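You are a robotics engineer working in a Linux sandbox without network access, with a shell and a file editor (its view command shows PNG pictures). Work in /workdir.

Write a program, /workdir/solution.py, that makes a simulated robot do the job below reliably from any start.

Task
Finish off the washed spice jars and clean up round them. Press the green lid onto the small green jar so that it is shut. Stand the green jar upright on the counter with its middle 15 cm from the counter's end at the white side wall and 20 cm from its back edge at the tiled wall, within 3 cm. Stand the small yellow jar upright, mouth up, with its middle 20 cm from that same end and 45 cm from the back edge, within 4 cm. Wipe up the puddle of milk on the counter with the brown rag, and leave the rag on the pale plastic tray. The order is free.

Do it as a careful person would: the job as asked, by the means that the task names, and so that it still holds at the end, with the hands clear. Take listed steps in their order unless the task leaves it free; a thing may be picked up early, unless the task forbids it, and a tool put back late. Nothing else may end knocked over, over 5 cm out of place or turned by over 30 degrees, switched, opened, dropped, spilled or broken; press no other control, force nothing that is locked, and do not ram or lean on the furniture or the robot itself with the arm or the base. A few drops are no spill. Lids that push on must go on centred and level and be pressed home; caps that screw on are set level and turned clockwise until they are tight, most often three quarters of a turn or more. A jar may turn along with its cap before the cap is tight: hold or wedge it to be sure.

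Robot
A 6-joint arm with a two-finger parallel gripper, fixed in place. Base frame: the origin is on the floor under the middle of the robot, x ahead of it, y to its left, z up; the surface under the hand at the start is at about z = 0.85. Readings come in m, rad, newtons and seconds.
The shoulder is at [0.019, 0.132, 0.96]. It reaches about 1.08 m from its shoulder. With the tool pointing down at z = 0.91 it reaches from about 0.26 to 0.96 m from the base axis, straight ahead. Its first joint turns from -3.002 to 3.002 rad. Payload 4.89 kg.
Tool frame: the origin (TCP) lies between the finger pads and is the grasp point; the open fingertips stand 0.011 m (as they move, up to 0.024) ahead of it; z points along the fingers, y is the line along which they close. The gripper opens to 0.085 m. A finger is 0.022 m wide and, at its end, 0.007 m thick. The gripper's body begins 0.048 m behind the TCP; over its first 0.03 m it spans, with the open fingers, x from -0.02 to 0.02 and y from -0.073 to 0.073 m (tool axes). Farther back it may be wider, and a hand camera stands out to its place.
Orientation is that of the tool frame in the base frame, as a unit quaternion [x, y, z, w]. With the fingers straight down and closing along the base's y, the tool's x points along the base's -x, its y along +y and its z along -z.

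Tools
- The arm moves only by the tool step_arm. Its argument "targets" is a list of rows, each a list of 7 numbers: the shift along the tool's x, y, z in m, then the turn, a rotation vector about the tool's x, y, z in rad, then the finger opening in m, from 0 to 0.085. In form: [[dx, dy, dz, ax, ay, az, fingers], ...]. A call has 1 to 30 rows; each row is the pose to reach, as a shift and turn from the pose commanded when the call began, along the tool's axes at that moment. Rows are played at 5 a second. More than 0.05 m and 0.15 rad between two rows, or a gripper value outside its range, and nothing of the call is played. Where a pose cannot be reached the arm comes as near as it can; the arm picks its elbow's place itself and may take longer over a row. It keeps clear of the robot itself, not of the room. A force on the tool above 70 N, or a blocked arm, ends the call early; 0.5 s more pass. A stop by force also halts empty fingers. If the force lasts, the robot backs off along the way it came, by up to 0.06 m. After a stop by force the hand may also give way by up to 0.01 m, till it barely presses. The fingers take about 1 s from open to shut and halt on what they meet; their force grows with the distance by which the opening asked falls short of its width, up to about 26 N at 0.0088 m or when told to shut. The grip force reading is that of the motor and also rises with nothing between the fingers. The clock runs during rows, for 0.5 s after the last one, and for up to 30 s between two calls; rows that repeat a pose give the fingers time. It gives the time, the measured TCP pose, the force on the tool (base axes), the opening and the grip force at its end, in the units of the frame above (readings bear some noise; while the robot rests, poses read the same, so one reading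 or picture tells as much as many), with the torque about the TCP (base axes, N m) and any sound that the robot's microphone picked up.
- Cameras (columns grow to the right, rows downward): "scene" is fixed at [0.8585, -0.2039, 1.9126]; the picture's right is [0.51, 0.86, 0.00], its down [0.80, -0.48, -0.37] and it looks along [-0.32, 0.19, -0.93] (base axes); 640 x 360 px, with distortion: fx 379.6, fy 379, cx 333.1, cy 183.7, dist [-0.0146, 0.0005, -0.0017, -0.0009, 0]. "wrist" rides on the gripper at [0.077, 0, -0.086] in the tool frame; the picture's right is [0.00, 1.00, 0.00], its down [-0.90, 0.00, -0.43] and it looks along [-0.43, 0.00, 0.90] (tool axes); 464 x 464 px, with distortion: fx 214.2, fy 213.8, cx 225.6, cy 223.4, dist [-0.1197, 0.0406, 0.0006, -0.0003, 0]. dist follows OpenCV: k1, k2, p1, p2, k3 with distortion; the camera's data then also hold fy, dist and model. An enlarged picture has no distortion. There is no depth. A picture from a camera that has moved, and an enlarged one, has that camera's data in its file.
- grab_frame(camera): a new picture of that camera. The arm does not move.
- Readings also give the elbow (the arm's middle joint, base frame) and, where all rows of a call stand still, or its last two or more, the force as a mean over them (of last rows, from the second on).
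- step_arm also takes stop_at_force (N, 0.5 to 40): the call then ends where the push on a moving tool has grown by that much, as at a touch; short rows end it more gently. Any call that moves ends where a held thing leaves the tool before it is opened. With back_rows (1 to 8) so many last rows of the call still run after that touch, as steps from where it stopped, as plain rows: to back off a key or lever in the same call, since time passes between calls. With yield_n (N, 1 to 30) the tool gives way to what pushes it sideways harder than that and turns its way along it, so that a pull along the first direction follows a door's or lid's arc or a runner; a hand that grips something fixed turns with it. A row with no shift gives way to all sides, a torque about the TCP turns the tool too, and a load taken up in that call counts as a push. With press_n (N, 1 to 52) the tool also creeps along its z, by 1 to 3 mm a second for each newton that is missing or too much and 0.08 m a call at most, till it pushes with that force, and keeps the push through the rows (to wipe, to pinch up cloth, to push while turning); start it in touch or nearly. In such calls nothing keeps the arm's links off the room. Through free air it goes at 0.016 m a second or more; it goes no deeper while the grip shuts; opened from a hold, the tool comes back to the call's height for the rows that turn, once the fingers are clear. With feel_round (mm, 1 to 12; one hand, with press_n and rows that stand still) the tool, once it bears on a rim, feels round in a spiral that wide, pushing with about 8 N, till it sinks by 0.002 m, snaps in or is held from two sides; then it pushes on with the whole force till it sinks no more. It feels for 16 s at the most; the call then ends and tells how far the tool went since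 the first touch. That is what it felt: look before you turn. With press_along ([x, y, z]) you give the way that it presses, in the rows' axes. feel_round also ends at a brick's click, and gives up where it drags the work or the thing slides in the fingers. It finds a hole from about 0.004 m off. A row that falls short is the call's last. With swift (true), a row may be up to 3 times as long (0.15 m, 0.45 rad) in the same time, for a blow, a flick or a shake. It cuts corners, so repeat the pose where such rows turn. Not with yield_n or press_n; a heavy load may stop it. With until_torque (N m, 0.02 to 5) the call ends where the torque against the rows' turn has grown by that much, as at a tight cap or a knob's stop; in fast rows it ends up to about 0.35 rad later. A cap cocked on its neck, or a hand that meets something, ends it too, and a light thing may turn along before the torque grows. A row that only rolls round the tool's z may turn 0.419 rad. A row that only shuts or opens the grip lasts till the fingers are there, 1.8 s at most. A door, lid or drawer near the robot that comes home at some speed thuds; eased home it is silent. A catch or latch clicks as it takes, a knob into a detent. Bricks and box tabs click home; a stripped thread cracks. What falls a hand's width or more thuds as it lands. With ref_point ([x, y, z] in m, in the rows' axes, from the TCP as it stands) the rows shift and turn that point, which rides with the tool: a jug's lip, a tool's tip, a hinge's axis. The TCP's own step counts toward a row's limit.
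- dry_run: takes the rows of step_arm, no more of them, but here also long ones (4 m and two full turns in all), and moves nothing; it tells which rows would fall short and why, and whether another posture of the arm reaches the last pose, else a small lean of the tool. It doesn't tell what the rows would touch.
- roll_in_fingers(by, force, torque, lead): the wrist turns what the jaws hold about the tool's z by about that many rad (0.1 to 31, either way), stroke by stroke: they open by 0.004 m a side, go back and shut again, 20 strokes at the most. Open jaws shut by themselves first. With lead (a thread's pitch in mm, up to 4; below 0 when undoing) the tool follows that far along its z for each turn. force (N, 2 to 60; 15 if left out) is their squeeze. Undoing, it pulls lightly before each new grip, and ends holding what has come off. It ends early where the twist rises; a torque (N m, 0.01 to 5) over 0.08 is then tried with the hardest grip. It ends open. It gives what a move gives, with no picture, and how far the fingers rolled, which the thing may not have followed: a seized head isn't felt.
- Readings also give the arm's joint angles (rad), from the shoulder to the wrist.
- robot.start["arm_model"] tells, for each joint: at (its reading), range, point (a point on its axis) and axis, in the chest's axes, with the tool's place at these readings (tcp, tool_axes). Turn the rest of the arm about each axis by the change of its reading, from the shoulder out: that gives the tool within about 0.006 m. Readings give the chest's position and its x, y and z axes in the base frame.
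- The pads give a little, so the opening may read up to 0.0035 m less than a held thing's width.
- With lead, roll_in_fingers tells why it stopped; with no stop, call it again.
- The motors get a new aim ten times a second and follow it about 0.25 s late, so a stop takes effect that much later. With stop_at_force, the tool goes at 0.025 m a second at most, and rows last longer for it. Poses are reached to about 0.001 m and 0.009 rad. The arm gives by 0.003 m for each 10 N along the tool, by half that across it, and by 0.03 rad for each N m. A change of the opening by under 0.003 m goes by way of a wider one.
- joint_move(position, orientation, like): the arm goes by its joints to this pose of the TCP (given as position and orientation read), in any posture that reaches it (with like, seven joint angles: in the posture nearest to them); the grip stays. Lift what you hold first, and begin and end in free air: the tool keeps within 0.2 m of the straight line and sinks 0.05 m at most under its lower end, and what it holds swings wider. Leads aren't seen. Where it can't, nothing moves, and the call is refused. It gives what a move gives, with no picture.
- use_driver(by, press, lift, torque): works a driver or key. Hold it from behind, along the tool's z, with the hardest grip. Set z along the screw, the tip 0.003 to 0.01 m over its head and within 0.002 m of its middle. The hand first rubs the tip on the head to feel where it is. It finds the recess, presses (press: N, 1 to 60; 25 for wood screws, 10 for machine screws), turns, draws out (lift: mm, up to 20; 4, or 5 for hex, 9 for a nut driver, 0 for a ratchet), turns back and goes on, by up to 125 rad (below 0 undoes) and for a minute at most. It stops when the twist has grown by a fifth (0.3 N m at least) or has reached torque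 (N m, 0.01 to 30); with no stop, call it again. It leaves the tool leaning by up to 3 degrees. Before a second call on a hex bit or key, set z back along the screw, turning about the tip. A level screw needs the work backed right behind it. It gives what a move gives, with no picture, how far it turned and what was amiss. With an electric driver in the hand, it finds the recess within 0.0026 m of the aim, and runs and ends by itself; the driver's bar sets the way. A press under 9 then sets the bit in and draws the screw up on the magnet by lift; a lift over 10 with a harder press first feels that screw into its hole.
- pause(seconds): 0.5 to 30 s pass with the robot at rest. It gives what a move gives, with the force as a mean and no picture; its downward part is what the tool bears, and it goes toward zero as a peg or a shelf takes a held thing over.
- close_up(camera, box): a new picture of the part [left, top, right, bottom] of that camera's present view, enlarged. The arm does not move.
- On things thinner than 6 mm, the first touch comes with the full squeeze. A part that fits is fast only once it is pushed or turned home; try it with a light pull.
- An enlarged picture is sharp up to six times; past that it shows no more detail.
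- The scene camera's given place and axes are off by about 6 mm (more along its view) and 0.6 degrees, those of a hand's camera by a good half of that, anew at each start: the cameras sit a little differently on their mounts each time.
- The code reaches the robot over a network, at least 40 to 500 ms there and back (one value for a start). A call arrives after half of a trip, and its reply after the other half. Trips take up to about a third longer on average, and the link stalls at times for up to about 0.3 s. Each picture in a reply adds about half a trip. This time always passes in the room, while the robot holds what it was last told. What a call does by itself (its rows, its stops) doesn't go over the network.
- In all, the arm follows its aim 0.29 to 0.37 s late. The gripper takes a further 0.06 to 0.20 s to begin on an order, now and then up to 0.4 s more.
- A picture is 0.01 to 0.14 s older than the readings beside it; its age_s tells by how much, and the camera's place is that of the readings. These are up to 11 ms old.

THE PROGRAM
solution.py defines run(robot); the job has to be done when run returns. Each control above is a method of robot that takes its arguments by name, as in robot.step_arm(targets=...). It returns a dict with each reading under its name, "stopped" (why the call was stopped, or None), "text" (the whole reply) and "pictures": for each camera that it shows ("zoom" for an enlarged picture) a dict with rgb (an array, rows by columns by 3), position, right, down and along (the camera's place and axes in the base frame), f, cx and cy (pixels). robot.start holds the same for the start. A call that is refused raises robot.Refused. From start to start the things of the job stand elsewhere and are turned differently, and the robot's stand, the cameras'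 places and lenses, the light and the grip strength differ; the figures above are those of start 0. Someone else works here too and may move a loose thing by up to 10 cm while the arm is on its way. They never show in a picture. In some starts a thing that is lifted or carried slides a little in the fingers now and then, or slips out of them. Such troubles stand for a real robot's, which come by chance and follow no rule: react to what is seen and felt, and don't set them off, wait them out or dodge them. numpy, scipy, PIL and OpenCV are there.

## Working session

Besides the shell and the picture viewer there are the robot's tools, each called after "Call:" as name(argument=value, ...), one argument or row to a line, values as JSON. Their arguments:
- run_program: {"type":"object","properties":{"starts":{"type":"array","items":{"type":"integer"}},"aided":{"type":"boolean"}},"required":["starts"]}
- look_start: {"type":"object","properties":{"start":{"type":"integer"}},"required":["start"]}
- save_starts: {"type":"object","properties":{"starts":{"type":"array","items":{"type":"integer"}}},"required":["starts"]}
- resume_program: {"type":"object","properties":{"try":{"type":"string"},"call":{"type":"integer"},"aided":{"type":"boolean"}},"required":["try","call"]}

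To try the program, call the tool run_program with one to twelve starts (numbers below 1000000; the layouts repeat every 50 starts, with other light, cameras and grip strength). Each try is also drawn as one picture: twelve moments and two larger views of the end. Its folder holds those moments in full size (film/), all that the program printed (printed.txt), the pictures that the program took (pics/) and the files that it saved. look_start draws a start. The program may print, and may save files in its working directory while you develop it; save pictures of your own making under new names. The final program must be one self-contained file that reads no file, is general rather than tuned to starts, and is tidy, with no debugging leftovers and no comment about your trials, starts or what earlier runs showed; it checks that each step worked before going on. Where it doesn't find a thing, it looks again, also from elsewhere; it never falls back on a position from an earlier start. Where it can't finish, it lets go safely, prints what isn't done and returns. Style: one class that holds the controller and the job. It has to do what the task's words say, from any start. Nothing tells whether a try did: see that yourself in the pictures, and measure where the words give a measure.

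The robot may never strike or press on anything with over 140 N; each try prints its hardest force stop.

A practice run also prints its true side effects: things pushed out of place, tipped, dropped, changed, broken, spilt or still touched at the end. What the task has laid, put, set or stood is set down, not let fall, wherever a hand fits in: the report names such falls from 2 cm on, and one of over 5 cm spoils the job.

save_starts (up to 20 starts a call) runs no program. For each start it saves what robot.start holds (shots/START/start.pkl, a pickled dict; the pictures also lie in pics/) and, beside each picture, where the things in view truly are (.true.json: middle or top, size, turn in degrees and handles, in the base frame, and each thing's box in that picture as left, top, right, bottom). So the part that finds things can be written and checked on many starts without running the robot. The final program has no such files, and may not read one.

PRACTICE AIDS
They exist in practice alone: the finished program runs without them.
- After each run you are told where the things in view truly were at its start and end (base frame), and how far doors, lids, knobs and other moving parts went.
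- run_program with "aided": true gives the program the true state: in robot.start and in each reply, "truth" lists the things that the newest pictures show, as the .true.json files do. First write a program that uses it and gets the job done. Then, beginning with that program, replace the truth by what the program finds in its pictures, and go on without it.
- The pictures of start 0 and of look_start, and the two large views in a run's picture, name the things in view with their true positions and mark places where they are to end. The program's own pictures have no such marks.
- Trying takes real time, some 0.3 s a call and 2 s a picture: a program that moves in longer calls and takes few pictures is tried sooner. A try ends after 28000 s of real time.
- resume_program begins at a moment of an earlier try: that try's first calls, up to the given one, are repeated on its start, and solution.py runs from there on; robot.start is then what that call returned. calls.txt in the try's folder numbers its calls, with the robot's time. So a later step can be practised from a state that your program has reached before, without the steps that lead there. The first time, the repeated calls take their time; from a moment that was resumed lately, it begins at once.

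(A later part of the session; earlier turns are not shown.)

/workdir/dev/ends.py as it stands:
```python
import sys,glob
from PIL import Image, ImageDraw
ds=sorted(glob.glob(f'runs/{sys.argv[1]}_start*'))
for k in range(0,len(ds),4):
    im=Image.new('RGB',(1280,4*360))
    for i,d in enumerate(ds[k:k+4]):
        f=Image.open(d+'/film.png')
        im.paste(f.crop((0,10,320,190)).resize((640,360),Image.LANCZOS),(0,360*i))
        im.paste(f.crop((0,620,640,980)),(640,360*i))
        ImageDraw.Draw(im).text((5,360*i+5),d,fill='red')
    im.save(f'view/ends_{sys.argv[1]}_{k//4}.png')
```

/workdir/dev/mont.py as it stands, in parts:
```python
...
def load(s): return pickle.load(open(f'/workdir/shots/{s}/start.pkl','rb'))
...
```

```bash
cd /workdir; ls runs/019_start316 runs/019_start316/film; ls runs/019_start316/pics | grep png | tr '\n' ' '; tail -40 runs/019_start316/calls.txt | cut -c1-220; grep -c -i "snap" runs/019_*/calls.txt runs/018_*/calls.txt
```

```text
runs/019_start316:
calls.txt
film
film.png
pics
printed.txt
solution.py

runs/019_start316/film:
00_0s.png
01_26s.png
02_47s.png
03_70s.png
04_88s.png
05_118s.png
06_144s.png
07_181s.png
08_217s.png
09_275s.png
10_324s.png
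11_384s.png
000_scene.png 000_wrist.png 002_wrist.png 006_wrist.png 009_wrist.png 014_wrist.png 017_scene.png 021_wrist.png 022_zoom.png 026_wrist.png 027_zoom.png 033_wrist.png 049_wrist.png 050_zoom.png 054_wrist.png 055_zoom.png 062_wrist.png 071_wrist.png 072_zoom.png 083_wrist.png 084_zoom.png 091_wrist.png 103_wrist.png 104_zoom.png 107_wrist.png 109_zoom.png 114_wrist.png 126_wrist.png 127_zoom.png 133_wrist.png 146_wrist.png 147_zoom.png 150_wrist.png 154_wrist.png 198_wrist.png 201_wrist.png 213_wrist.png 216_wrist.png 217_zoom.png 220_wrist.png 221_zoom.png 224_wrist.png 151 307.1 s step_arm
152 308.9 s step_arm
153 314.2 s step_arm
154 316.6 s step_arm
155 322.0 s step_arm
156 323.7 s step_arm
157 329.1 s step_arm
158 332.6 s step_arm
159 338.0 s step_arm
160 340.2 s step_arm
161 340.3 s dry_run
162 343.3 s step_arm
163 343.4 s grab_frame
164 343.7 s dry_run
165 345.9 s step_arm
166 346.0 s grab_frame
167 346.3 s dry_run
168 352.3 s step_arm
169 353.6 s step_arm
170 354.6 s step_arm
171 356.9 s step_arm
172 360.5 s step_arm
173 362.5 s step_arm
174 364.4 s step_arm
175 364.6 s dry_run
176 366.0 s step_arm
177 366.1 s grab_frame
178 366.4 s dry_run
179 369.4 s step_arm
180 369.5 s grab_frame
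181 369.8 s close_up
182 372.4 s dry_run
183 374.5 s step_arm
184 374.7 s grab_frame
185 375.0 s close_up
186 375.9 s dry_run
187 378.6 s step_arm
188 378.8 s grab_frame
189 379.1 s dry_run
190 384.4 s step_arm
runs/019_start316/calls.txt:0
runs/019_start322/calls.txt:0
runs/019_start323/calls.txt:0
runs/019_start325/calls.txt:0
runs/019_start327/calls.txt:0
runs/019_start329/calls.txt:0
runs/019_start330/calls.txt:0
runs/019_start334/calls.txt:0
runs/019_start336/calls.txt:0
runs/019_start339/calls.txt:0
runs/019_start342/calls.txt:0
runs/019_start348/calls.txt:0
runs/018_start210/calls.txt:0
runs/018_start217/calls.txt:0
runs/018_start219/calls.txt:0
runs/018_start221/calls.txt:0
runs/018_start224/calls.txt:0
runs/018_start226/calls.txt:0
runs/018_start231/calls.txt:0
runs/018_start232/calls.txt:0
runs/018_start238/calls.txt:0
runs/018_start243/calls.txt:0
runs/018_start245/calls.txt:0
runs/018_start247/calls.txt:0
```

```bash
cd /workdir; cat > dev/closeends.py <<'EOF'
import sys,glob,os
import numpy as np
from PIL import Image, ImageDraw
ds=sorted(glob.glob(f'runs/{sys.argv[1]}_start*'))
S=300
def bright(im):
    a=np.asarray(im.convert('RGB')).astype(float); a=a/np.percentile(a,99.5)*240
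    return Image.fromarray(np.clip(a,0,255).astype(np.uint8))
for k in range(0,len(ds),4):
    im=Image.new('RGB',(5*S,4*S))
    for i,d in enumerate(ds[k:k+4]):
        z=sorted(glob.glob(d+'/pics/*_zoom.png')); w=sorted(glob.glob(d+'/pics/*_wrist.png'))
        for j,p in enumerate([z[-2],z[-1],w[-6],w[-5],w[-1]]):
            f=Image.open(p)
            if j>=2: f=f.crop((100,20,360,280)) if j<4 else f.crop((50,10,410,370))
            im.paste(bright(f).resize((S,S),Image.LANCZOS),(S*j,S*i))
        ImageDraw.Draw(im).text((5,S*i+5),d,fill='red')
    im.save(f'view/close_{sys.argv[1]}_{k//4}.png')
EOF
python3 dev/closeends.py 019; python3 dev/ends.py 019
```

```text
(no output)
```

View /workdir/view/close_019_0.png

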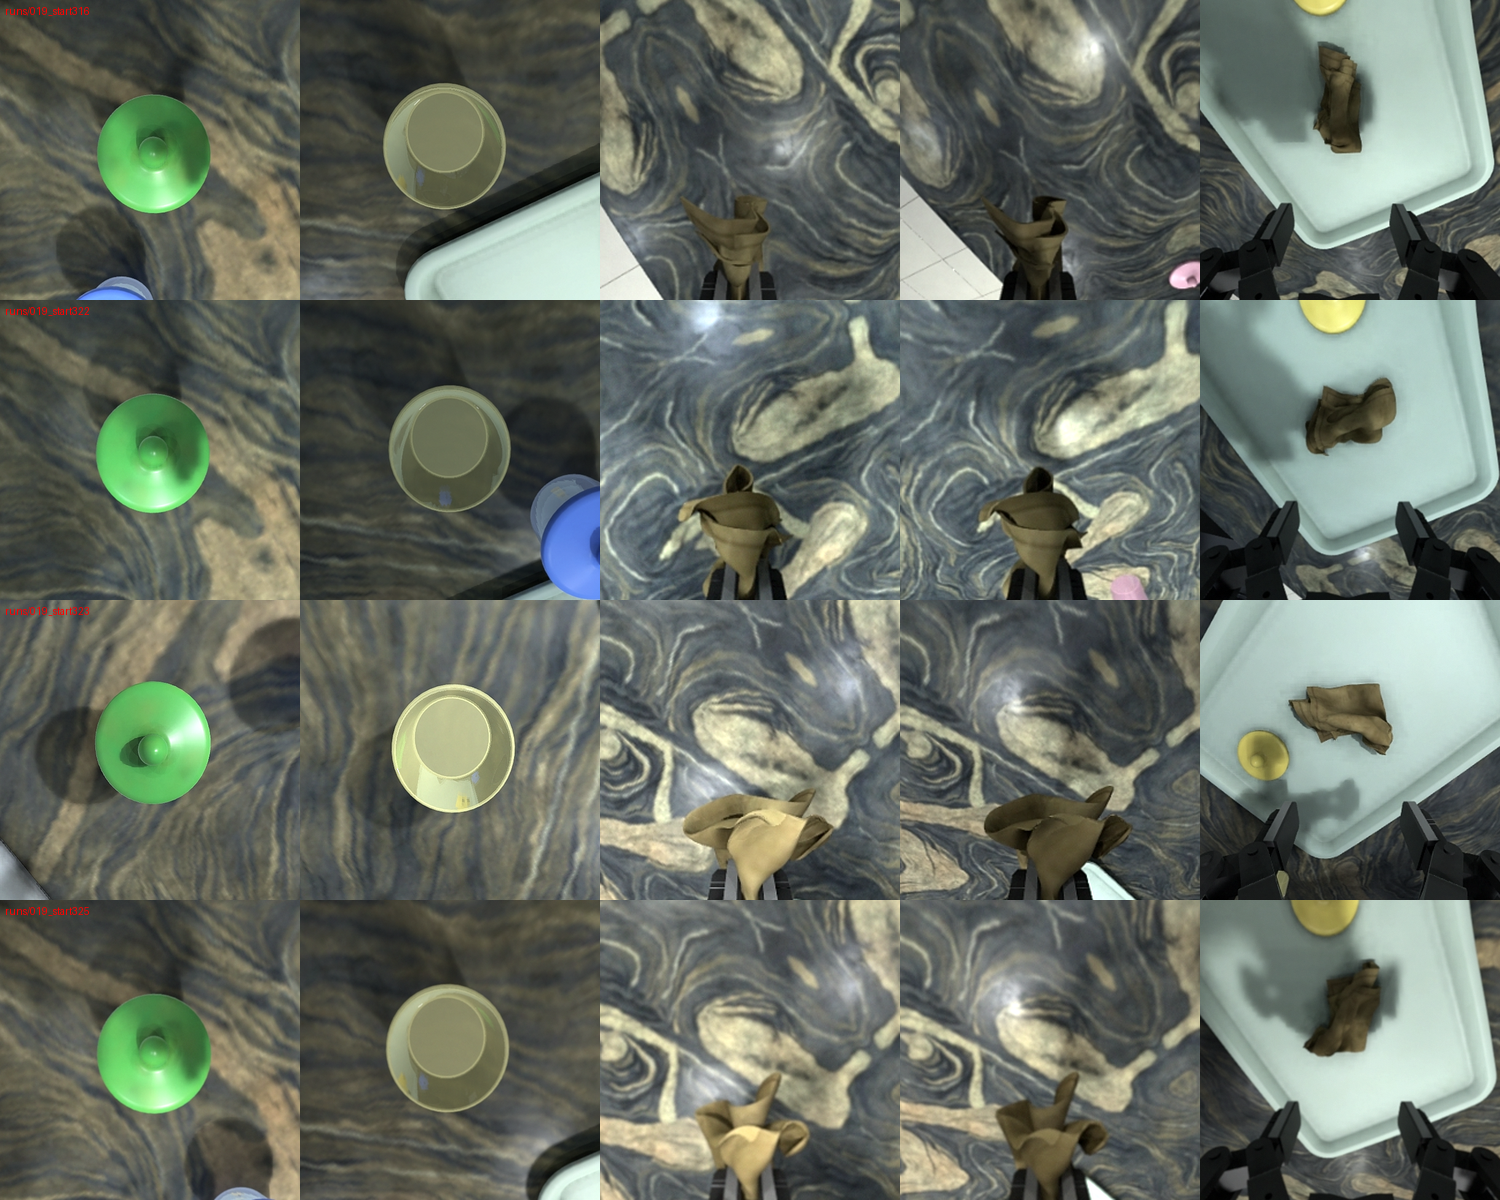

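View /workdir/view/close_019_1.png

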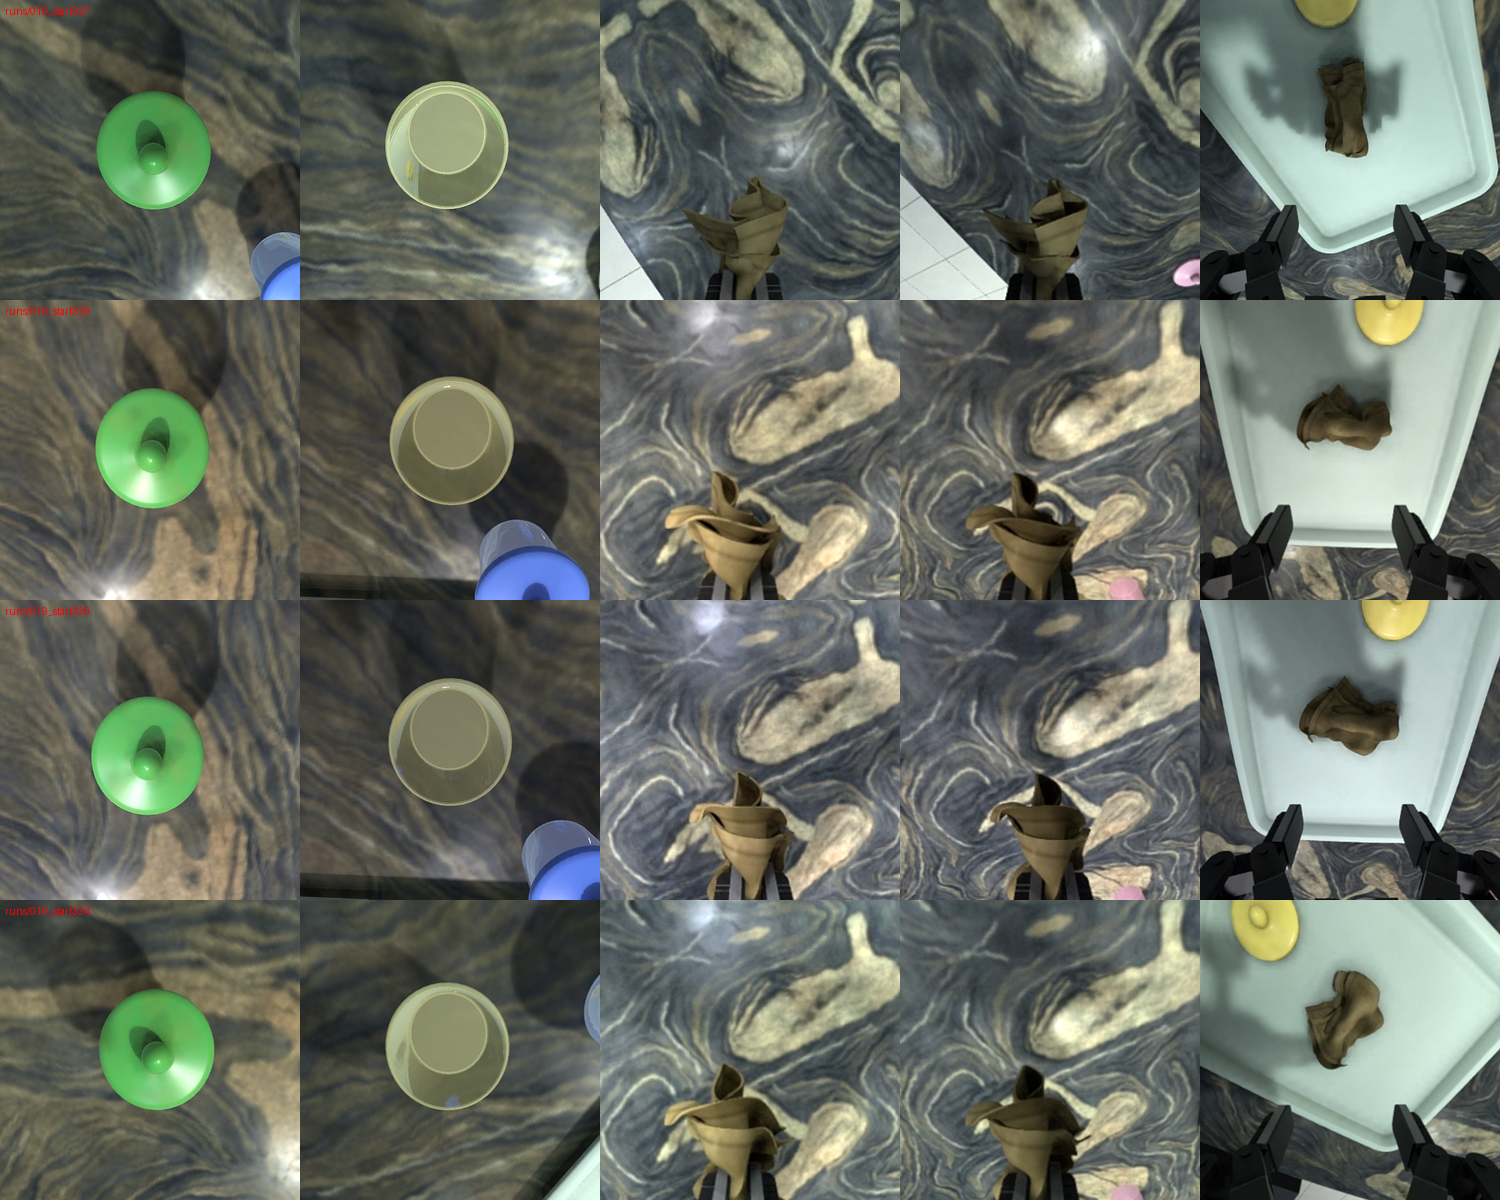

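View /workdir/view/close_019_2.png

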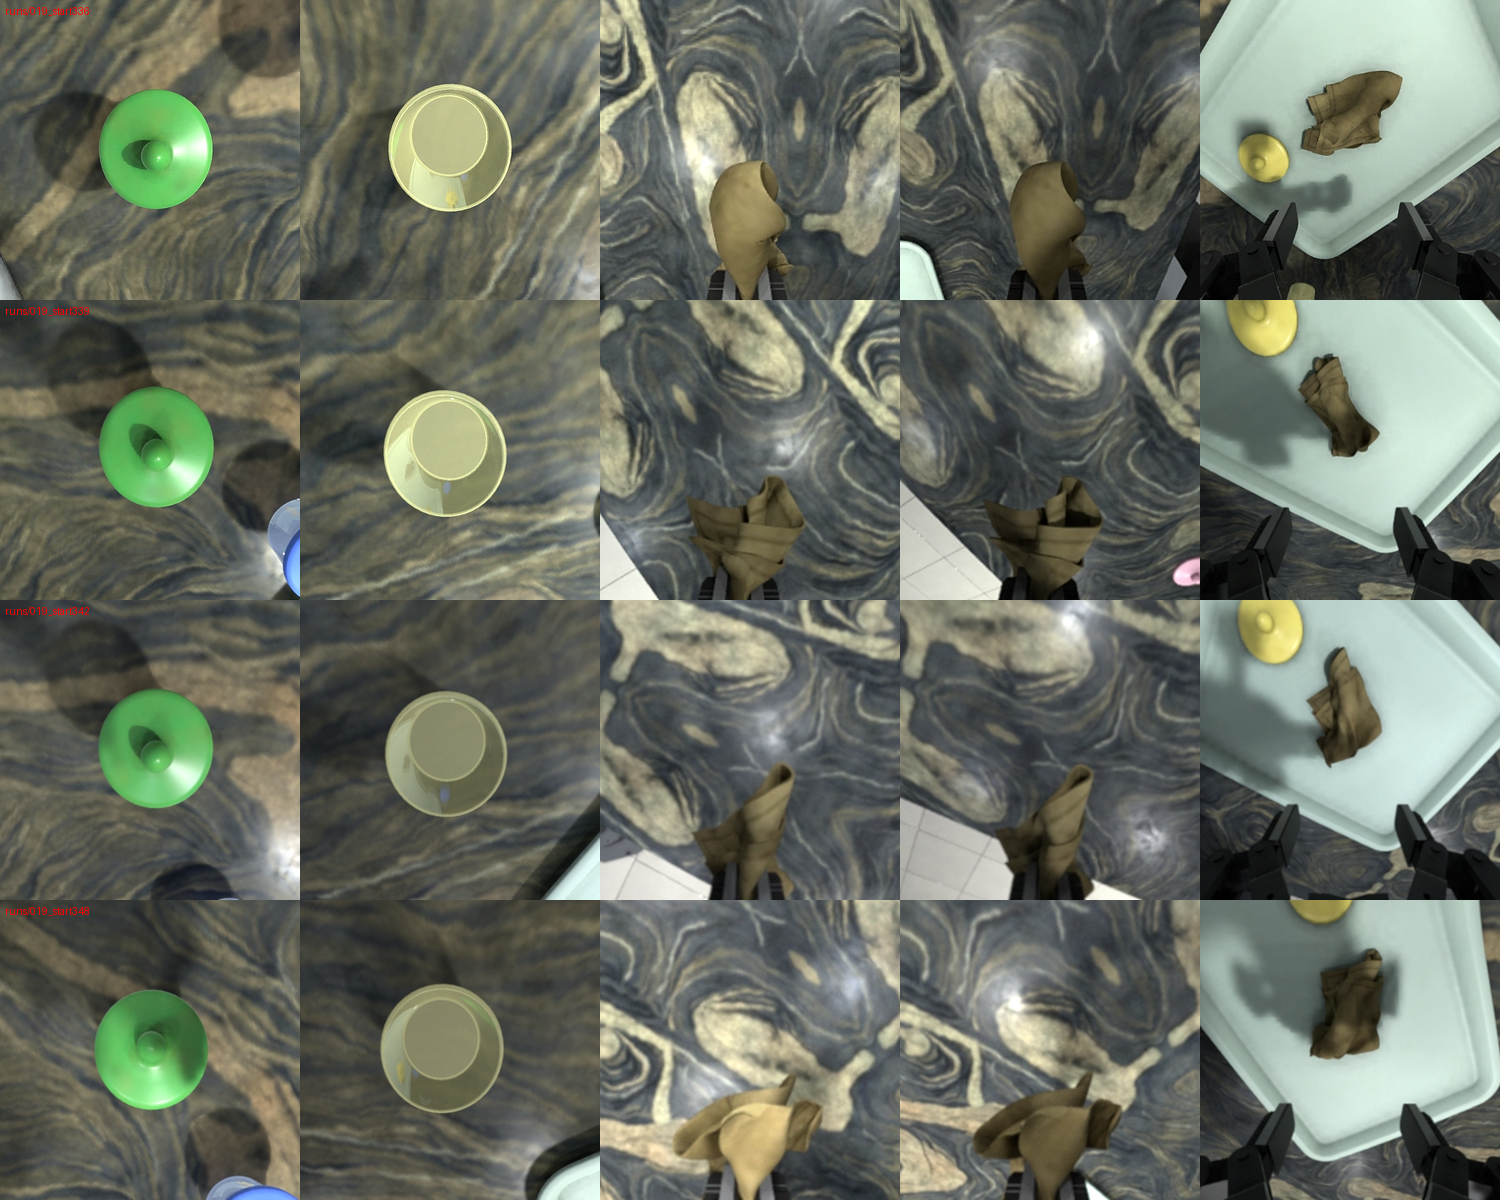

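```bash
cd /workdir; cat > dev/measure_end.py <<'EOF'
import glob,json,numpy as np
from PIL import Image
corner={316:(.85,.19),322:(.877,-.254),323:(.8,.19),325:(.85,.24),327:(.75,.24),329:(.75,.24),330:(.75,.24),334:(.8,.24),336:(.8,.24),339:(.8,.24),342:(.8,.24),348:(.85,.24)}
tg={316:(.95,.195),322:(.949,-.321),327:(.855,.247),329:(.85,.247),330:(.851,.248),334:(.902,.245),339:(.903,.246),342:(.898,.247)}
ty={316:(.701,.147),322:(.737,-.181),323:(.65,.149),325:(.701,.197),327:(.603,.198),329:(.602,.196),330:(.6,.195),334:(.653,.196),336:(.651,.196),339:(.654,.199),342:(.649,.196),348:(.702,.199)}
for s,c in corner.items():
    a=np.radians(-45 if s==322 else 0); R=np.array([[np.cos(a),-np.sin(a)],[np.sin(a),np.cos(a)]])
    g=c+R@[.1,.01]; y=c+R@[-.15,-.04]
    p=sorted(glob.glob(f'runs/019_start{s}/pics/*_zoom.png'))[-2]
    j=json.load(open(p[:-4]+'.json')); im=np.log(np.asarray(Image.open(p).convert('RGB'))+6.)
    v,u=np.nonzero(im[...,1]-(im[...,0]+im[...,2])/2>.35)
    u,v=np.percentile(u,[.2,99.8]).mean(),np.percentile(v,[.2,99.8]).mean()
    ray=np.array(j['along'])+(u-j['cx'])/j['f']*np.array(j['right'])+(v-j['cy'])/j['f']*np.array(j['down'])
    o=np.array(j['position']); q=(o+ray*(.914-o[2])/ray[2])[:2]
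    print(s,'green from picture %.1f mm'%(1e3*np.linalg.norm(q-g)),'| true', '%.1f'%(1e3*np.linalg.norm(tg[s]-g)) if s in tg else '-','| yellow true %.1f'%(1e3*np.linalg.norm(ty[s]-y)))
EOF
python3 dev/measure_end.py; cmp solution.py runs/019_start348/solution.py && echo unchanged; grep -nE "open\(|truth|pickle|imwrite|\.save|sleep" solution.py; python3 -m pyflakes solution.py 2>&1 | head; grep -c "^class " solution.py
python3 - <<'EOF'
import glob
from PIL import Image, ImageDraw
ds=sorted(glob.glob('/workdir/runs/019_start*'))
im=Image.new('RGB',(3*640,4*360))
for i,d in enumerate(ds):
    f=Image.open(sorted(glob.glob(d+'/film/*.png'))[-1]).convert('RGB').resize((640,360))
    im.paste(f,(640*(i%3),360*(i//3))); ImageDraw.Draw(im).text((640*(i%3)+5,360*(i//3)+5),d[-8:],fill='red')
im.save('/workdir/view/last_019.png')
EOF
```

```text
316 green from picture 5.3 mm | true 5.0 | yellow true 3.2
322 green from picture 5.3 mm | true 6.7 | yellow true 7.4
323 green from picture 7.1 mm | true - | yellow true 1.0
325 green from picture 4.8 mm | true - | yellow true 3.2
327 green from picture 5.4 mm | true 5.8 | yellow true 3.6
329 green from picture 3.6 mm | true 3.0 | yellow true 4.5
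330 green from picture 4.8 mm | true 2.2 | yellow true 5.0
334 green from picture 3.5 mm | true 5.4 | yellow true 5.0
336 green from picture 7.8 mm | true - | yellow true 4.1
339 green from picture 4.3 mm | true 5.0 | yellow true 4.1
342 green from picture 4.6 mm | true 3.6 | yellow true 4.1
348 green from picture 5.3 mm | true - | yellow true 2.2
unchanged
python3.13: No module named pyflakes
1
```

View /workdir/view/last_019.png

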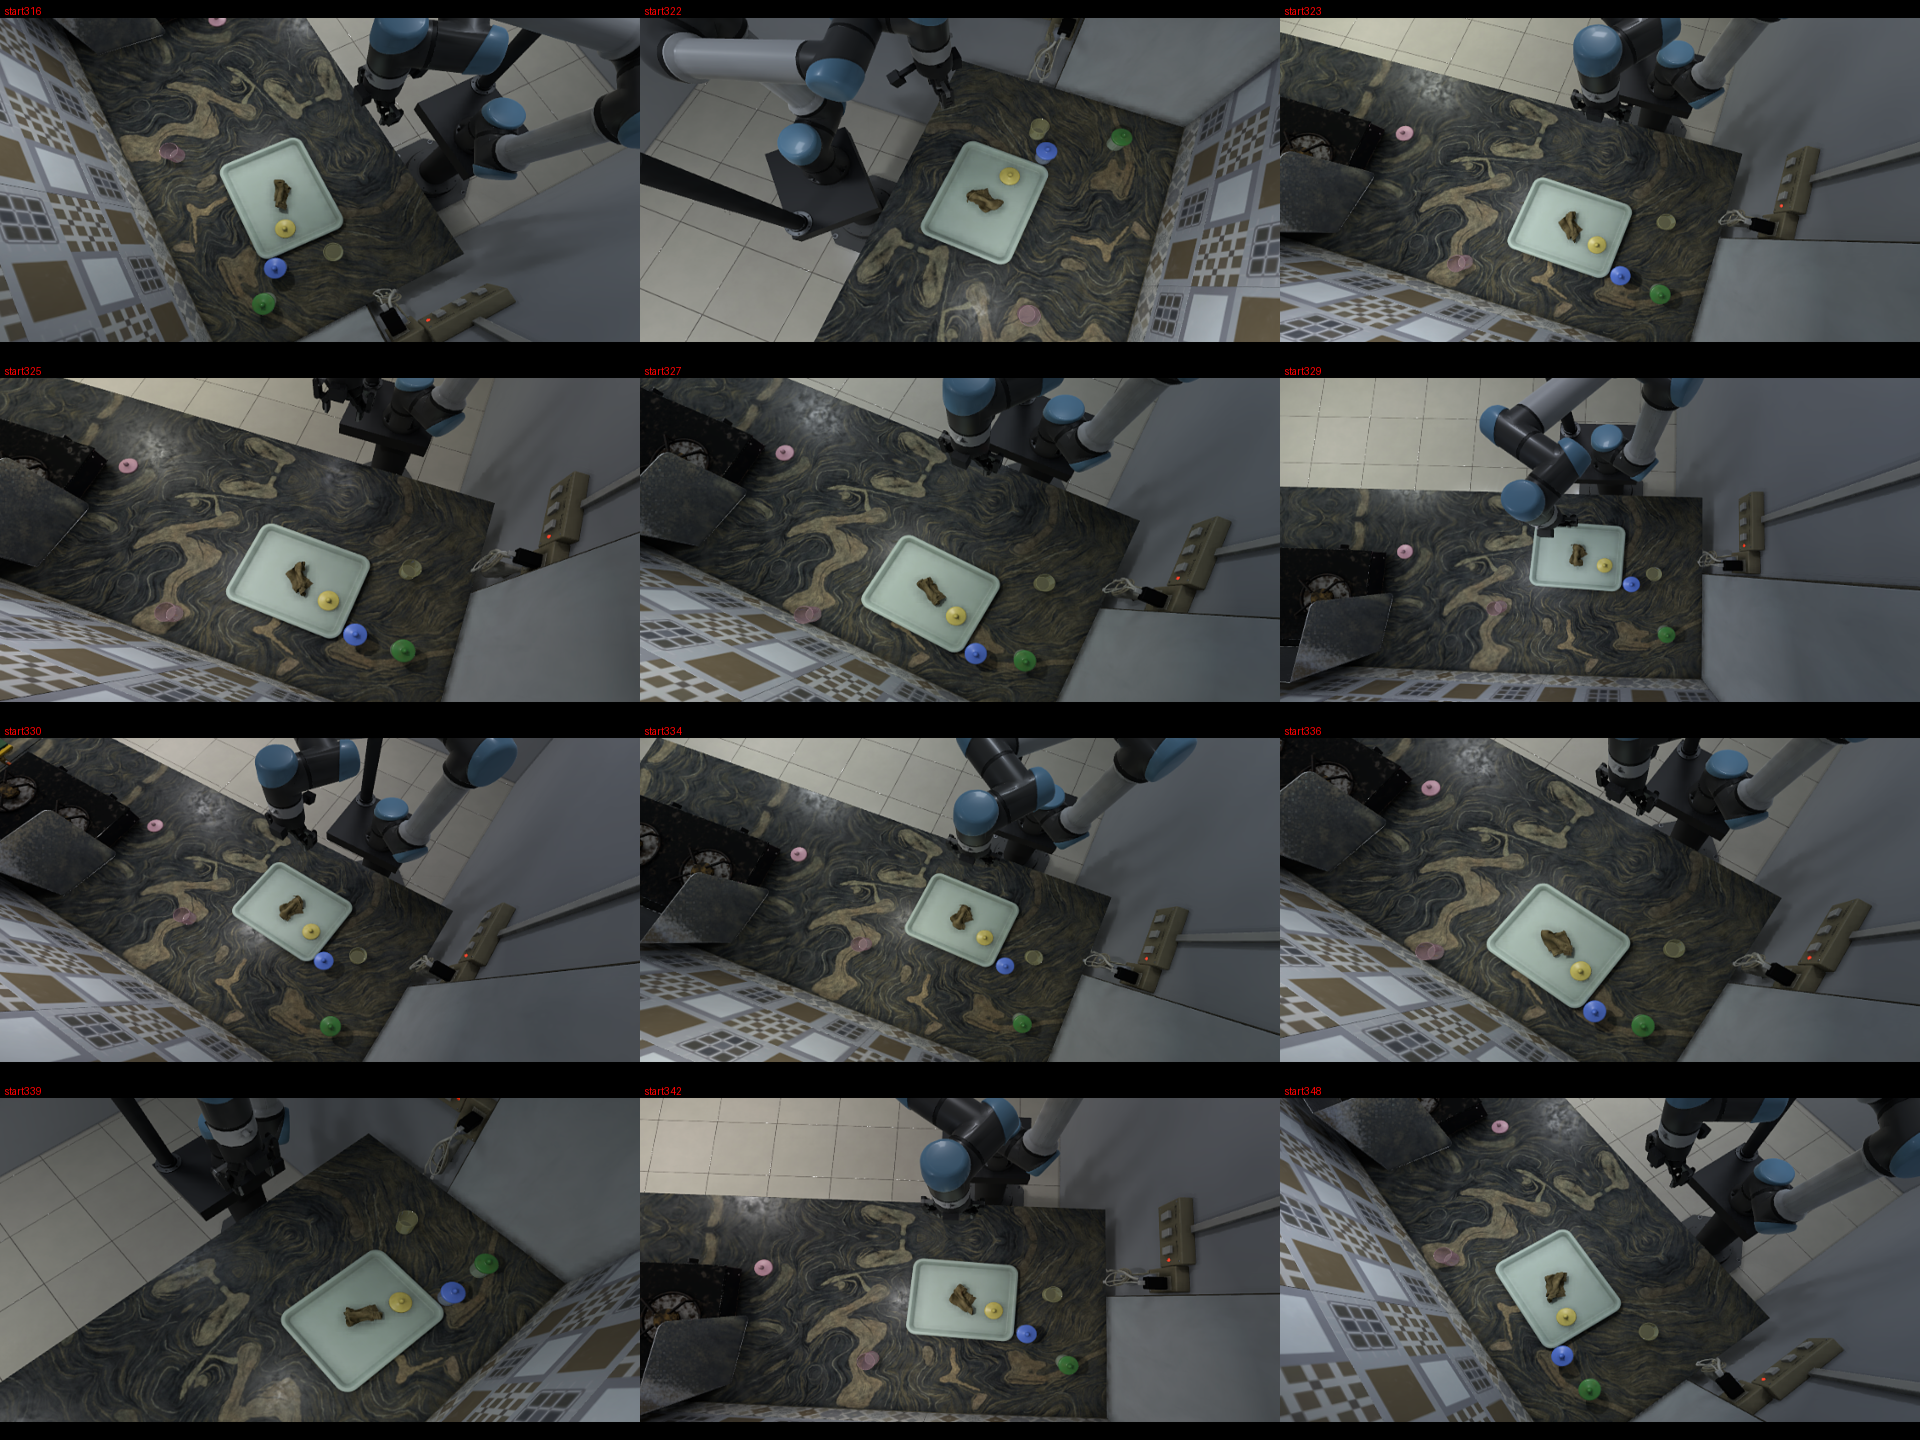

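Call:
run_program(
  starts=[428,433,435,437,441,444,446,449,404,405,413,420],
)

```text
start 428: the program ran to its end; ended at 335 s after 166 calls; force stops 0; side effects: none; picture: runs/020_start428/film.png
truly, at the start (base frame, m): spice jar middle [0.725, 0.19, 0.882], turned 172.0 degrees; left counter corner top [0.8, 0.24, 0.85], turned -90.0 degrees; spice jar middle [0.825, -0.183, 0.879], turned -106.0 degrees; rag middle [0.679, -0.423, 0.856]; plastic tray top [0.769, -0.102, 0.853], turned -93.0 degrees; jar lid middle [0.512, -0.02, 0.865], turned -90.0 degrees; plastic tray middle [0.769, -0.102, 0.86], turned -93.0 degrees; jar lid middle [0.808, 0.006, 0.867], turned -90.0 degrees
truly, at the end (base frame, m): spice jar middle [0.902, 0.247, 0.882], turned 180.0 degrees; left counter corner top [0.8, 0.24, 0.85], turned -90.0 degrees; spice jar middle [0.653, 0.197, 0.882], turned -40.0 degrees; rag middle [0.766, -0.106, 0.866]; plastic tray top [0.769, -0.102, 0.853], turned -93.0 degrees
truly, parts that move: socket switch turns from -8 (shut) to 8 (open) degrees: 8 at the start, 8 to 8 on the way, 8 at the end; counter lamp switch turns from -8 (shut) to 8 (open) degrees: 8 at the start, 8 to 8 on the way, 8 at the end; room light switch turns from -8 (shut) to 8 (open) degrees: 8 at the start, 8 to 8 on the way, 8 at the end
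The job is done.

start 433: the program ran to its end; ended at 362 s after 162 calls; force stops 0; side effects: none; picture: runs/020_start433/film.png
truly, at the start (base frame, m): spice jar middle [0.734, 0.208, 0.882], turned 136.0 degrees; left counter corner top [0.8, 0.24, 0.85], turned -90.0 degrees; spice jar middle [0.874, -0.184, 0.879], turned -106.0 degrees; rag middle [0.679, -0.423, 0.856]; plastic tray top [0.818, -0.102, 0.853], turned -93.0 degrees; jar lid middle [0.561, -0.02, 0.865], turned -90.0 degrees; plastic tray middle [0.818, -0.102, 0.86], turned -93.0 degrees; jar lid middle [0.857, 0.005, 0.867], turned -90.0 degrees
truly, at the end (base frame, m): spice jar middle [0.899, 0.245, 0.882], turned 141.0 degrees; left counter corner top [0.8, 0.24, 0.85], turned -90.0 degrees; spice jar middle [0.648, 0.197, 0.882], turned -24.0 degrees; rag middle [0.817, -0.106, 0.865]; plastic tray top [0.818, -0.102, 0.853], turned -93.0 degrees
The job is done.

start 435: the program ran to its end; ended at 329 s after 161 calls; force stops 0; side effects: none; picture: runs/020_start435/film.png
truly, at the start (base frame, m): spice jar middle [0.593, 0.21, 0.882], turned -75.0 degrees; left counter corner top [0.8, 0.24, 0.85], turned -90.0 degrees; spice jar middle [0.717, -0.183, 0.879], turned -106.0 degrees; rag middle [0.679, -0.423, 0.856]; plastic tray top [0.661, -0.102, 0.853], turned -93.0 degrees; jar lid middle [0.7, 0.006, 0.867], turned -90.0 degrees; plastic tray middle [0.661, -0.102, 0.86], turned -93.0 degrees; jar lid middle [0.776, 0.111, 0.924], turned -90.0 degrees; jar lid middle [0.404, -0.02, 0.865], turned -90.0 degrees; spice jar middle [0.776, 0.111, 0.882], turned -90.0 degrees; charging cable middle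 [0.597, 0.356, 1.017]; phone charger middle [0.613, 0.386, 1.152], turned 89.0 degrees; spare cord middle [0.586, 0.375, 1.009]; mains plug middle [0.598, 0.4, 1.103], turned 78.0 degrees; socket switch middle [0.52, 0.421, 1.166], turned to 8.0 degrees (shut -8.0, open 8.0)
truly, at the end (base frame, m): left counter corner top [0.8, 0.24, 0.85], turned -90.0 degrees; spice jar middle [0.649, 0.192, 0.882], turned -69.0 degrees; rag middle [0.656, -0.105, 0.863]; plastic tray top [0.661, -0.102, 0.853], turned -93.0 degrees; plastic tray middle [0.661, -0.102, 0.86], turned -93.0 degrees
truly, parts that move: socket switch turns from -8 (shut) to 8 (open) degrees: 8 at the start, 8 to 8 on the way, 8 at the end; counter lamp switch turns from -8 (shut) to 8 (open) degrees: 8 at the start, 8 to 8 on the way, 8 at the end
The job is done.

start 437: the program ran to its end; ended at 347 s after 167 calls; force stops 0; side effects: none; picture: runs/020_start437/film.png
truly, at the start (base frame, m): spice jar middle [0.62, 0.223, 0.882], turned 86.0 degrees; left counter corner top [0.75, 0.24, 0.85], turned -90.0 degrees; spice jar middle [0.79, -0.184, 0.879], turned -106.0 degrees; rag middle [0.629, -0.423, 0.856]; plastic tray top [0.734, -0.102, 0.853], turned -93.0 degrees; jar lid middle [0.477, -0.02, 0.865], turned -90.0 degrees
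truly, at the end (base frame, m): spice jar middle [0.851, 0.244, 0.882], turned 87.0 degrees; left counter corner top [0.75, 0.24, 0.85], turned -90.0 degrees; spice jar middle [0.601, 0.197, 0.882], turned -52.0 degrees; rag middle [0.731, -0.102, 0.867]; plastic tray top [0.734, -0.102, 0.853], turned -93.0 degrees
The job is done.

start 441: the program ran to its end; ended at 318 s after 152 calls; force stops 0; side effects: none; picture: runs/020_start441/film.png
truly, at the start (base frame, m): spice jar middle [0.411, 0.112, 0.882], turned 176.0 degrees; left counter corner top [0.75, 0.24, 0.85], turned -90.0 degrees; spice jar middle [0.68, -0.184, 0.879], turned -106.0 degrees; rag middle [0.629, -0.423, 0.856]; plastic tray top [0.624, -0.102, 0.853], turned -93.0 degrees; jar lid middle [0.367, -0.02, 0.865], turned -90.0 degrees; plastic tray middle [0.624, -0.102, 0.86], turned -93.0 degrees
truly, at the end (base frame, m): spice jar middle [0.85, 0.246, 0.882], turned 90.0 degrees; left counter corner top [0.75, 0.24, 0.85], turned -90.0 degrees; spice jar middle [0.602, 0.197, 0.882], turned -115.0 degrees; rag middle [0.621, -0.111, 0.863]; plastic tray top [0.624, -0.102, 0.853], turned -93.0 degrees; plastic tray middle [0.624, -0.102, 0.86], turned -93.0 degrees; jar lid middle [0.663, 0.005, 0.867], turned -90.0 degrees
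truly, parts that move: socket switch turns from -8 (shut) to 8 (open) degrees: 8 at the start, 8 to 8 on the way, 8 at the end; counter lamp switch turns from -8 (shut) to 8 (open) degrees: 8 at the start, 8 to 8 on the way, 8 at the end; room light switch turns from -8 (shut) to 8 (open) degrees: 8 at the start, 8 to 8 on the way, 8 at the end; left guard wing turns from 0 (shut) to 60 (open) degrees: 0 at the start, 0 to 0 on the way, 0 at the end
The job is done.

start 444: the program ran to its end; ended at 326 s after 163 calls; force stops 0; side effects: none; picture: runs/020_start444/film.png
truly, at the start (base frame, m): spice jar middle [0.505, 0.117, 0.882], turned 135.0 degrees; left counter corner top [0.75, 0.19, 0.85], turned -90.0 degrees; spice jar middle [0.789, -0.234, 0.879], turned -106.0 degrees; rag middle [0.629, -0.473, 0.856]; plastic tray top [0.733, -0.152, 0.853], turned -93.0 degrees; jar lid middle [0.476, -0.07, 0.865], turned -90.0 degrees; plastic tray middle [0.733, -0.152, 0.86], turned -93.0 degrees
truly, at the end (base frame, m): spice jar middle [0.848, 0.195, 0.882], turned 137.0 degrees; left counter corner top [0.75, 0.19, 0.85], turned -90.0 degrees; spice jar middle [0.6, 0.144, 0.882], turned -54.0 degrees; rag middle [0.732, -0.153, 0.866]; plastic tray top [0.733, -0.152, 0.853], turned -93.0 degrees
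truly, parts that move: socket switch turns from -8 (shut) to 8 (open) degrees: 8 at the start, 8 to 8 on the way, 8 at the end; counter lamp switch turns from -8 (shut) to 8 (open) degrees: 8 at the start, 8 to 8 on the way, 8 at the end; room light switch turns from -8 (shut) to 8 (open) degrees: 8 at the start, 8 to 8 on the way, 8 at the end
The job is done.

start 446: the program ran to its end; ended at 329 s after 165 calls; force stops 0; side effects: none; picture: runs/020_start446/film.png
truly, at the start (base frame, m): spice jar middle [0.735, 0.171, 0.882], turned -96.0 degrees; left counter corner top [0.85, 0.24, 0.85], turned -90.0 degrees; spice jar middle [0.781, -0.184, 0.879], turned -106.0 degrees; rag middle [0.729, -0.423, 0.856]; plastic tray top [0.725, -0.102, 0.853], turned -93.0 degrees; jar lid middle [0.468, -0.02, 0.865], turned -90.0 degrees
truly, at the end (base frame, m): left counter corner top [0.85, 0.24, 0.85], turned -90.0 degrees; spice jar middle [0.701, 0.196, 0.882], turned -68.0 degrees; rag middle [0.723, -0.104, 0.864]; plastic tray top [0.725, -0.102, 0.853], turned -93.0 degrees
truly, parts that move: socket switch turns from -8 (shut) to 8 (open) degrees: 8 at the start, 8 to 8 on the way, 8 at the end; counter lamp switch turns from -8 (shut) to 8 (open) degrees: 8 at the start, 8 to 8 on the way, 8 at the end; room light switch turns from -8 (shut) to 8 (open) degrees: 8 at the start, 8 to 8 on the way, 8 at the end
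The job is done.

start 449: the program ran to its end; ended at 309 s after 164 calls; force stops 0; side effects: none; picture: runs/020_start449/film.png
truly, at the start (base frame, m): spice jar middle [0.549, 0.098, 0.882], turned -28.0 degrees; left counter corner top [0.85, 0.24, 0.85], turned -90.0 degrees; spice jar middle [0.868, -0.184, 0.879], turned -106.0 degrees; rag middle [0.729, -0.423, 0.856]; plastic tray top [0.812, -0.102, 0.853], turned -93.0 degrees; jar lid middle [0.555, -0.02, 0.865], turned -90.0 degrees; room light switch middle [0.47, 0.42, 1.166], turned to 8.0 degrees (shut -8.0, open 8.0); counter lamp switch middle [0.52, 0.42, 1.166], turned to 8.0 degrees (shut -8.0, open 8.0); socket switch middle [0.57, 0.42, 1.166], turned to 8.0 degrees (shut -8.0, open 8.0); charging cable middle [0.647, 0.356, 1.017]; phone charger middle [0.663, 0.386, 1.152], turned 89.0 degrees; spare cord middle [0.636, 0.375, 1.009]; mains plug middle [0.648, 0.399, 1.103], turned 78.0 degrees
truly, at the end (base frame, m): spice jar middle [0.946, 0.247, 0.882], turned -27.0 degrees; left counter corner top [0.85, 0.24, 0.85], turned -90.0 degrees; spice jar middle [0.699, 0.195, 0.882], turned -39.0 degrees; rag middle [0.813, -0.106, 0.866]; plastic tray top [0.812, -0.102, 0.853], turned -93.0 degrees
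truly, parts that move: room light switch turns from -8 (shut) to 8 (open) degrees: 8 at the start, 8 to 8 on the way, 8 at the end; counter lamp switch turns from -8 (shut) to 8 (open) degrees: 8 at the start, 8 to 8 on the way, 8 at the end; socket switch turns from -8 (shut) to 8 (open) degrees: 8 at the start, 8 to 8 on the way, 8 at the end
The job is done.

start 404: the program ran to its end; ended at 374 s after 185 calls; force stops 0; side effects: none; picture: runs/020_start404/film.png
truly, at the start (base frame, m): spice jar middle [0.549, 0.276, 0.882], turned -65.0 degrees; left counter corner top [0.85, 0.24, 0.85], turned -90.0 degrees; spice jar middle [0.725, -0.184, 0.879], turned -106.0 degrees; rag middle [0.729, -0.423, 0.856]; plastic tray top [0.669, -0.102, 0.853], turned -93.0 degrees; jar lid middle [0.412, -0.02, 0.865], turned -90.0 degrees; plastic tray middle [0.669, -0.102, 0.86], turned -93.0 degrees
truly, at the end (base frame, m): spice jar middle [0.95, 0.244, 0.882], turned -66.0 degrees; left counter corner top [0.85, 0.24, 0.85], turned -90.0 degrees; spice jar middle [0.701, 0.197, 0.882], turned -69.0 degrees; rag middle [0.671, -0.106, 0.864]; plastic tray top [0.669, -0.102, 0.853], turned -93.0 degrees; plastic tray middle [0.669, -0.102, 0.86], turned -93.0 degrees
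truly, parts that move: socket switch turns from -8 (shut) to 8 (open) degrees: 8 at the start, 8 to 8 on the way, 8 at the end; counter lamp switch turns from -8 (shut) to 8 (open) degrees: 8 at the start, 8 to 8 on the way, 8 at the end; room light switch turns from -8 (shut) to 8 (open) degrees: 8 at the start, 8 to 8 on the way, 8 at the end
The job is done.

start 405: the program ran to its end; ended at 326 s after 159 calls; force stops 0; side effects: none; picture: runs/020_start405/film.png
truly, at the start (base frame, m): spice jar middle [0.53, 0.184, 0.882], turned 150.0 degrees; left counter corner top [0.8, 0.24, 0.85], turned -90.0 degrees; spice jar middle [0.821, -0.184, 0.879], turned -106.0 degrees; rag middle [0.679, -0.423, 0.856]; plastic tray top [0.765, -0.102, 0.853], turned -93.0 degrees; jar lid middle [0.508, -0.02, 0.865], turned -90.0 degrees; plastic tray middle [0.765, -0.102, 0.86], turned -93.0 degrees; jar lid middle [0.804, 0.005, 0.867], turned -90.0 degrees; jar lid middle [0.88, 0.111, 0.924], turned -90.0 degrees; charging cable middle [0.597, 0.356, 1.017]
truly, at the end (base frame, m): left counter corner top [0.8, 0.24, 0.85], turned -90.0 degrees; spice jar middle [0.649, 0.196, 0.882], turned -39.0 degrees; rag middle [0.762, -0.103, 0.866]; plastic tray top [0.765, -0.102, 0.853], turned -93.0 degrees
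truly, parts that move: socket switch turns from -8 (shut) to 8 (open) degrees: 8 at the start, 8 to 8 on the way, 8 at the end; counter lamp switch turns from -8 (shut) to 8 (open) degrees: 8 at the start, 8 to 8 on the way, 8 at the end; room light switch turns from -8 (shut) to 8 (open) degrees: 8 at the start, 8 to 8 on the way, 8 at the end
The job is done.

start 413: the program ran to its end; ended at 391 s after 180 calls; force stops 0; side effects: none; picture: runs/020_start413/film.png
truly, at the start (base frame, m): spice jar middle [0.62, 0.286, 0.882], turned -132.0 degrees; left counter corner top [0.75, 0.24, 0.85], turned -90.0 degrees; spice jar middle [0.713, -0.151, 0.879], turned -106.0 degrees; rag middle [0.629, -0.423, 0.856]; plastic tray top [0.657, -0.07, 0.853], turned -93.0 degrees; plastic tray middle [0.657, -0.07, 0.86], turned -93.0 degrees; jar lid middle [0.4, 0.011, 0.865], turned -90.0 degrees; jar lid middle [0.696, 0.038, 0.867], turned -90.0 degrees
truly, at the end (base frame, m): spice jar middle [0.851, 0.247, 0.882], turned -133.0 degrees; left counter corner top [0.75, 0.24, 0.85], turned -90.0 degrees; spice jar middle [0.602, 0.195, 0.882], turned -99.0 degrees; rag middle [0.656, -0.074, 0.862]; plastic tray top [0.657, -0.07, 0.853], turned -93.0 degrees; plastic tray middle [0.657, -0.07, 0.86], turned -93.0 degrees
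truly, parts that move: socket switch turns from -8 (shut) to 8 (open) degrees: 8 at the start, 8 to 8 on the way, 8 at the end; counter lamp switch turns from -8 (shut) to 8 (open) degrees: 8 at the start, 8 to 8 on the way, 8 at the end; room light switch turns from -8 (shut) to 8 (open) degrees: 8 at the start, 8 to 8 on the way, 8 at the end
The job is done.

start 420: the program ran to its end; ended at 353 s after 193 calls; force stops 0; side effects: none; picture: runs/020_start420/film.png
truly, at the start (base frame, m): spice jar middle [0.896, 0.231, 0.882], turned -25.0 degrees; left counter corner top [0.85, 0.19, 0.85], turned -90.0 degrees; spice jar middle [0.94, -0.234, 0.879], turned -106.0 degrees; rag middle [0.729, -0.473, 0.856]; plastic tray top [0.884, -0.152, 0.853], turned -93.0 degrees; jar lid middle [0.627, -0.07, 0.865], turned -90.0 degrees
truly, at the end (base frame, m): spice jar middle [0.951, 0.199, 0.882], turned -29.0 degrees; left counter corner top [0.85, 0.19, 0.85], turned -90.0 degrees; spice jar middle [0.701, 0.148, 0.882], turned -39.0 degrees; rag middle [0.876, -0.157, 0.866]; plastic tray top [0.884, -0.152, 0.853], turned -93.0 degrees
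truly, parts that move: socket switch turns from -8 (shut) to 8 (open) degrees: 8 at the start, 8 to 8 on the way, 8 at the end; counter lamp switch turns from -8 (shut) to 8 (open) degrees: 8 at the start, 8 to 8 on the way, 8 at the end; room light switch turns from -8 (shut) to 8 (open) degrees: 8 at the start, 8 to 8 on the way, 8 at the end
The job is done.
```

```bash
cd /workdir; python3 dev/closeends.py 020; python3 - <<'EOF'
import glob,json,numpy as np
from PIL import Image
corner={428:(.8,.24),433:(.8,.24),435:(.8,.24),437:(.75,.24),441:(.75,.24),444:(.75,.19),446:(.85,.24),449:(.85,.24),404:(.85,.24),405:(.8,.24),413:(.75,.24),420:(.85,.19)}
for s,c in corner.items():
    g=np.add(c,[.1,.01])
    p=sorted(glob.glob(f'runs/020_start{s}/pics/*_zoom.png'))[-2]
    j=json.load(open(p[:-4]+'.json')); im=np.log(np.asarray(Image.open(p).convert('RGB'))+6.)
    v,u=np.nonzero(im[...,1]-(im[...,0]+im[...,2])/2>.35)
    u,v=np.percentile(u,[.2,99.8]).mean(),np.percentile(v,[.2,99.8]).mean()
    ray=np.array(j['along'])+(u-j['cx'])/j['f']*np.array(j['right'])+(v-j['cy'])/j['f']*np.array(j['down'])
    o=np.array(j['position']); q=(o+ray*(.914-o[2])/ray[2])[:2]
    print(s,'green from picture %.1f mm'%(1e3*np.linalg.norm(q-g)))
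EOF
cmp solution.py runs/020_start420/solution.py && echo unchanged
```

```text
428 green from picture 4.2 mm
433 green from picture 9.6 mm
435 green from picture 3.5 mm
437 green from picture 6.3 mm
441 green from picture 3.6 mm
444 green from picture 4.0 mm
446 green from picture 6.3 mm
449 green from picture 4.2 mm
404 green from picture 5.6 mm
405 green from picture 8.4 mm
413 green from picture 1.9 mm
420 green from picture 1.4 mm
unchanged
```

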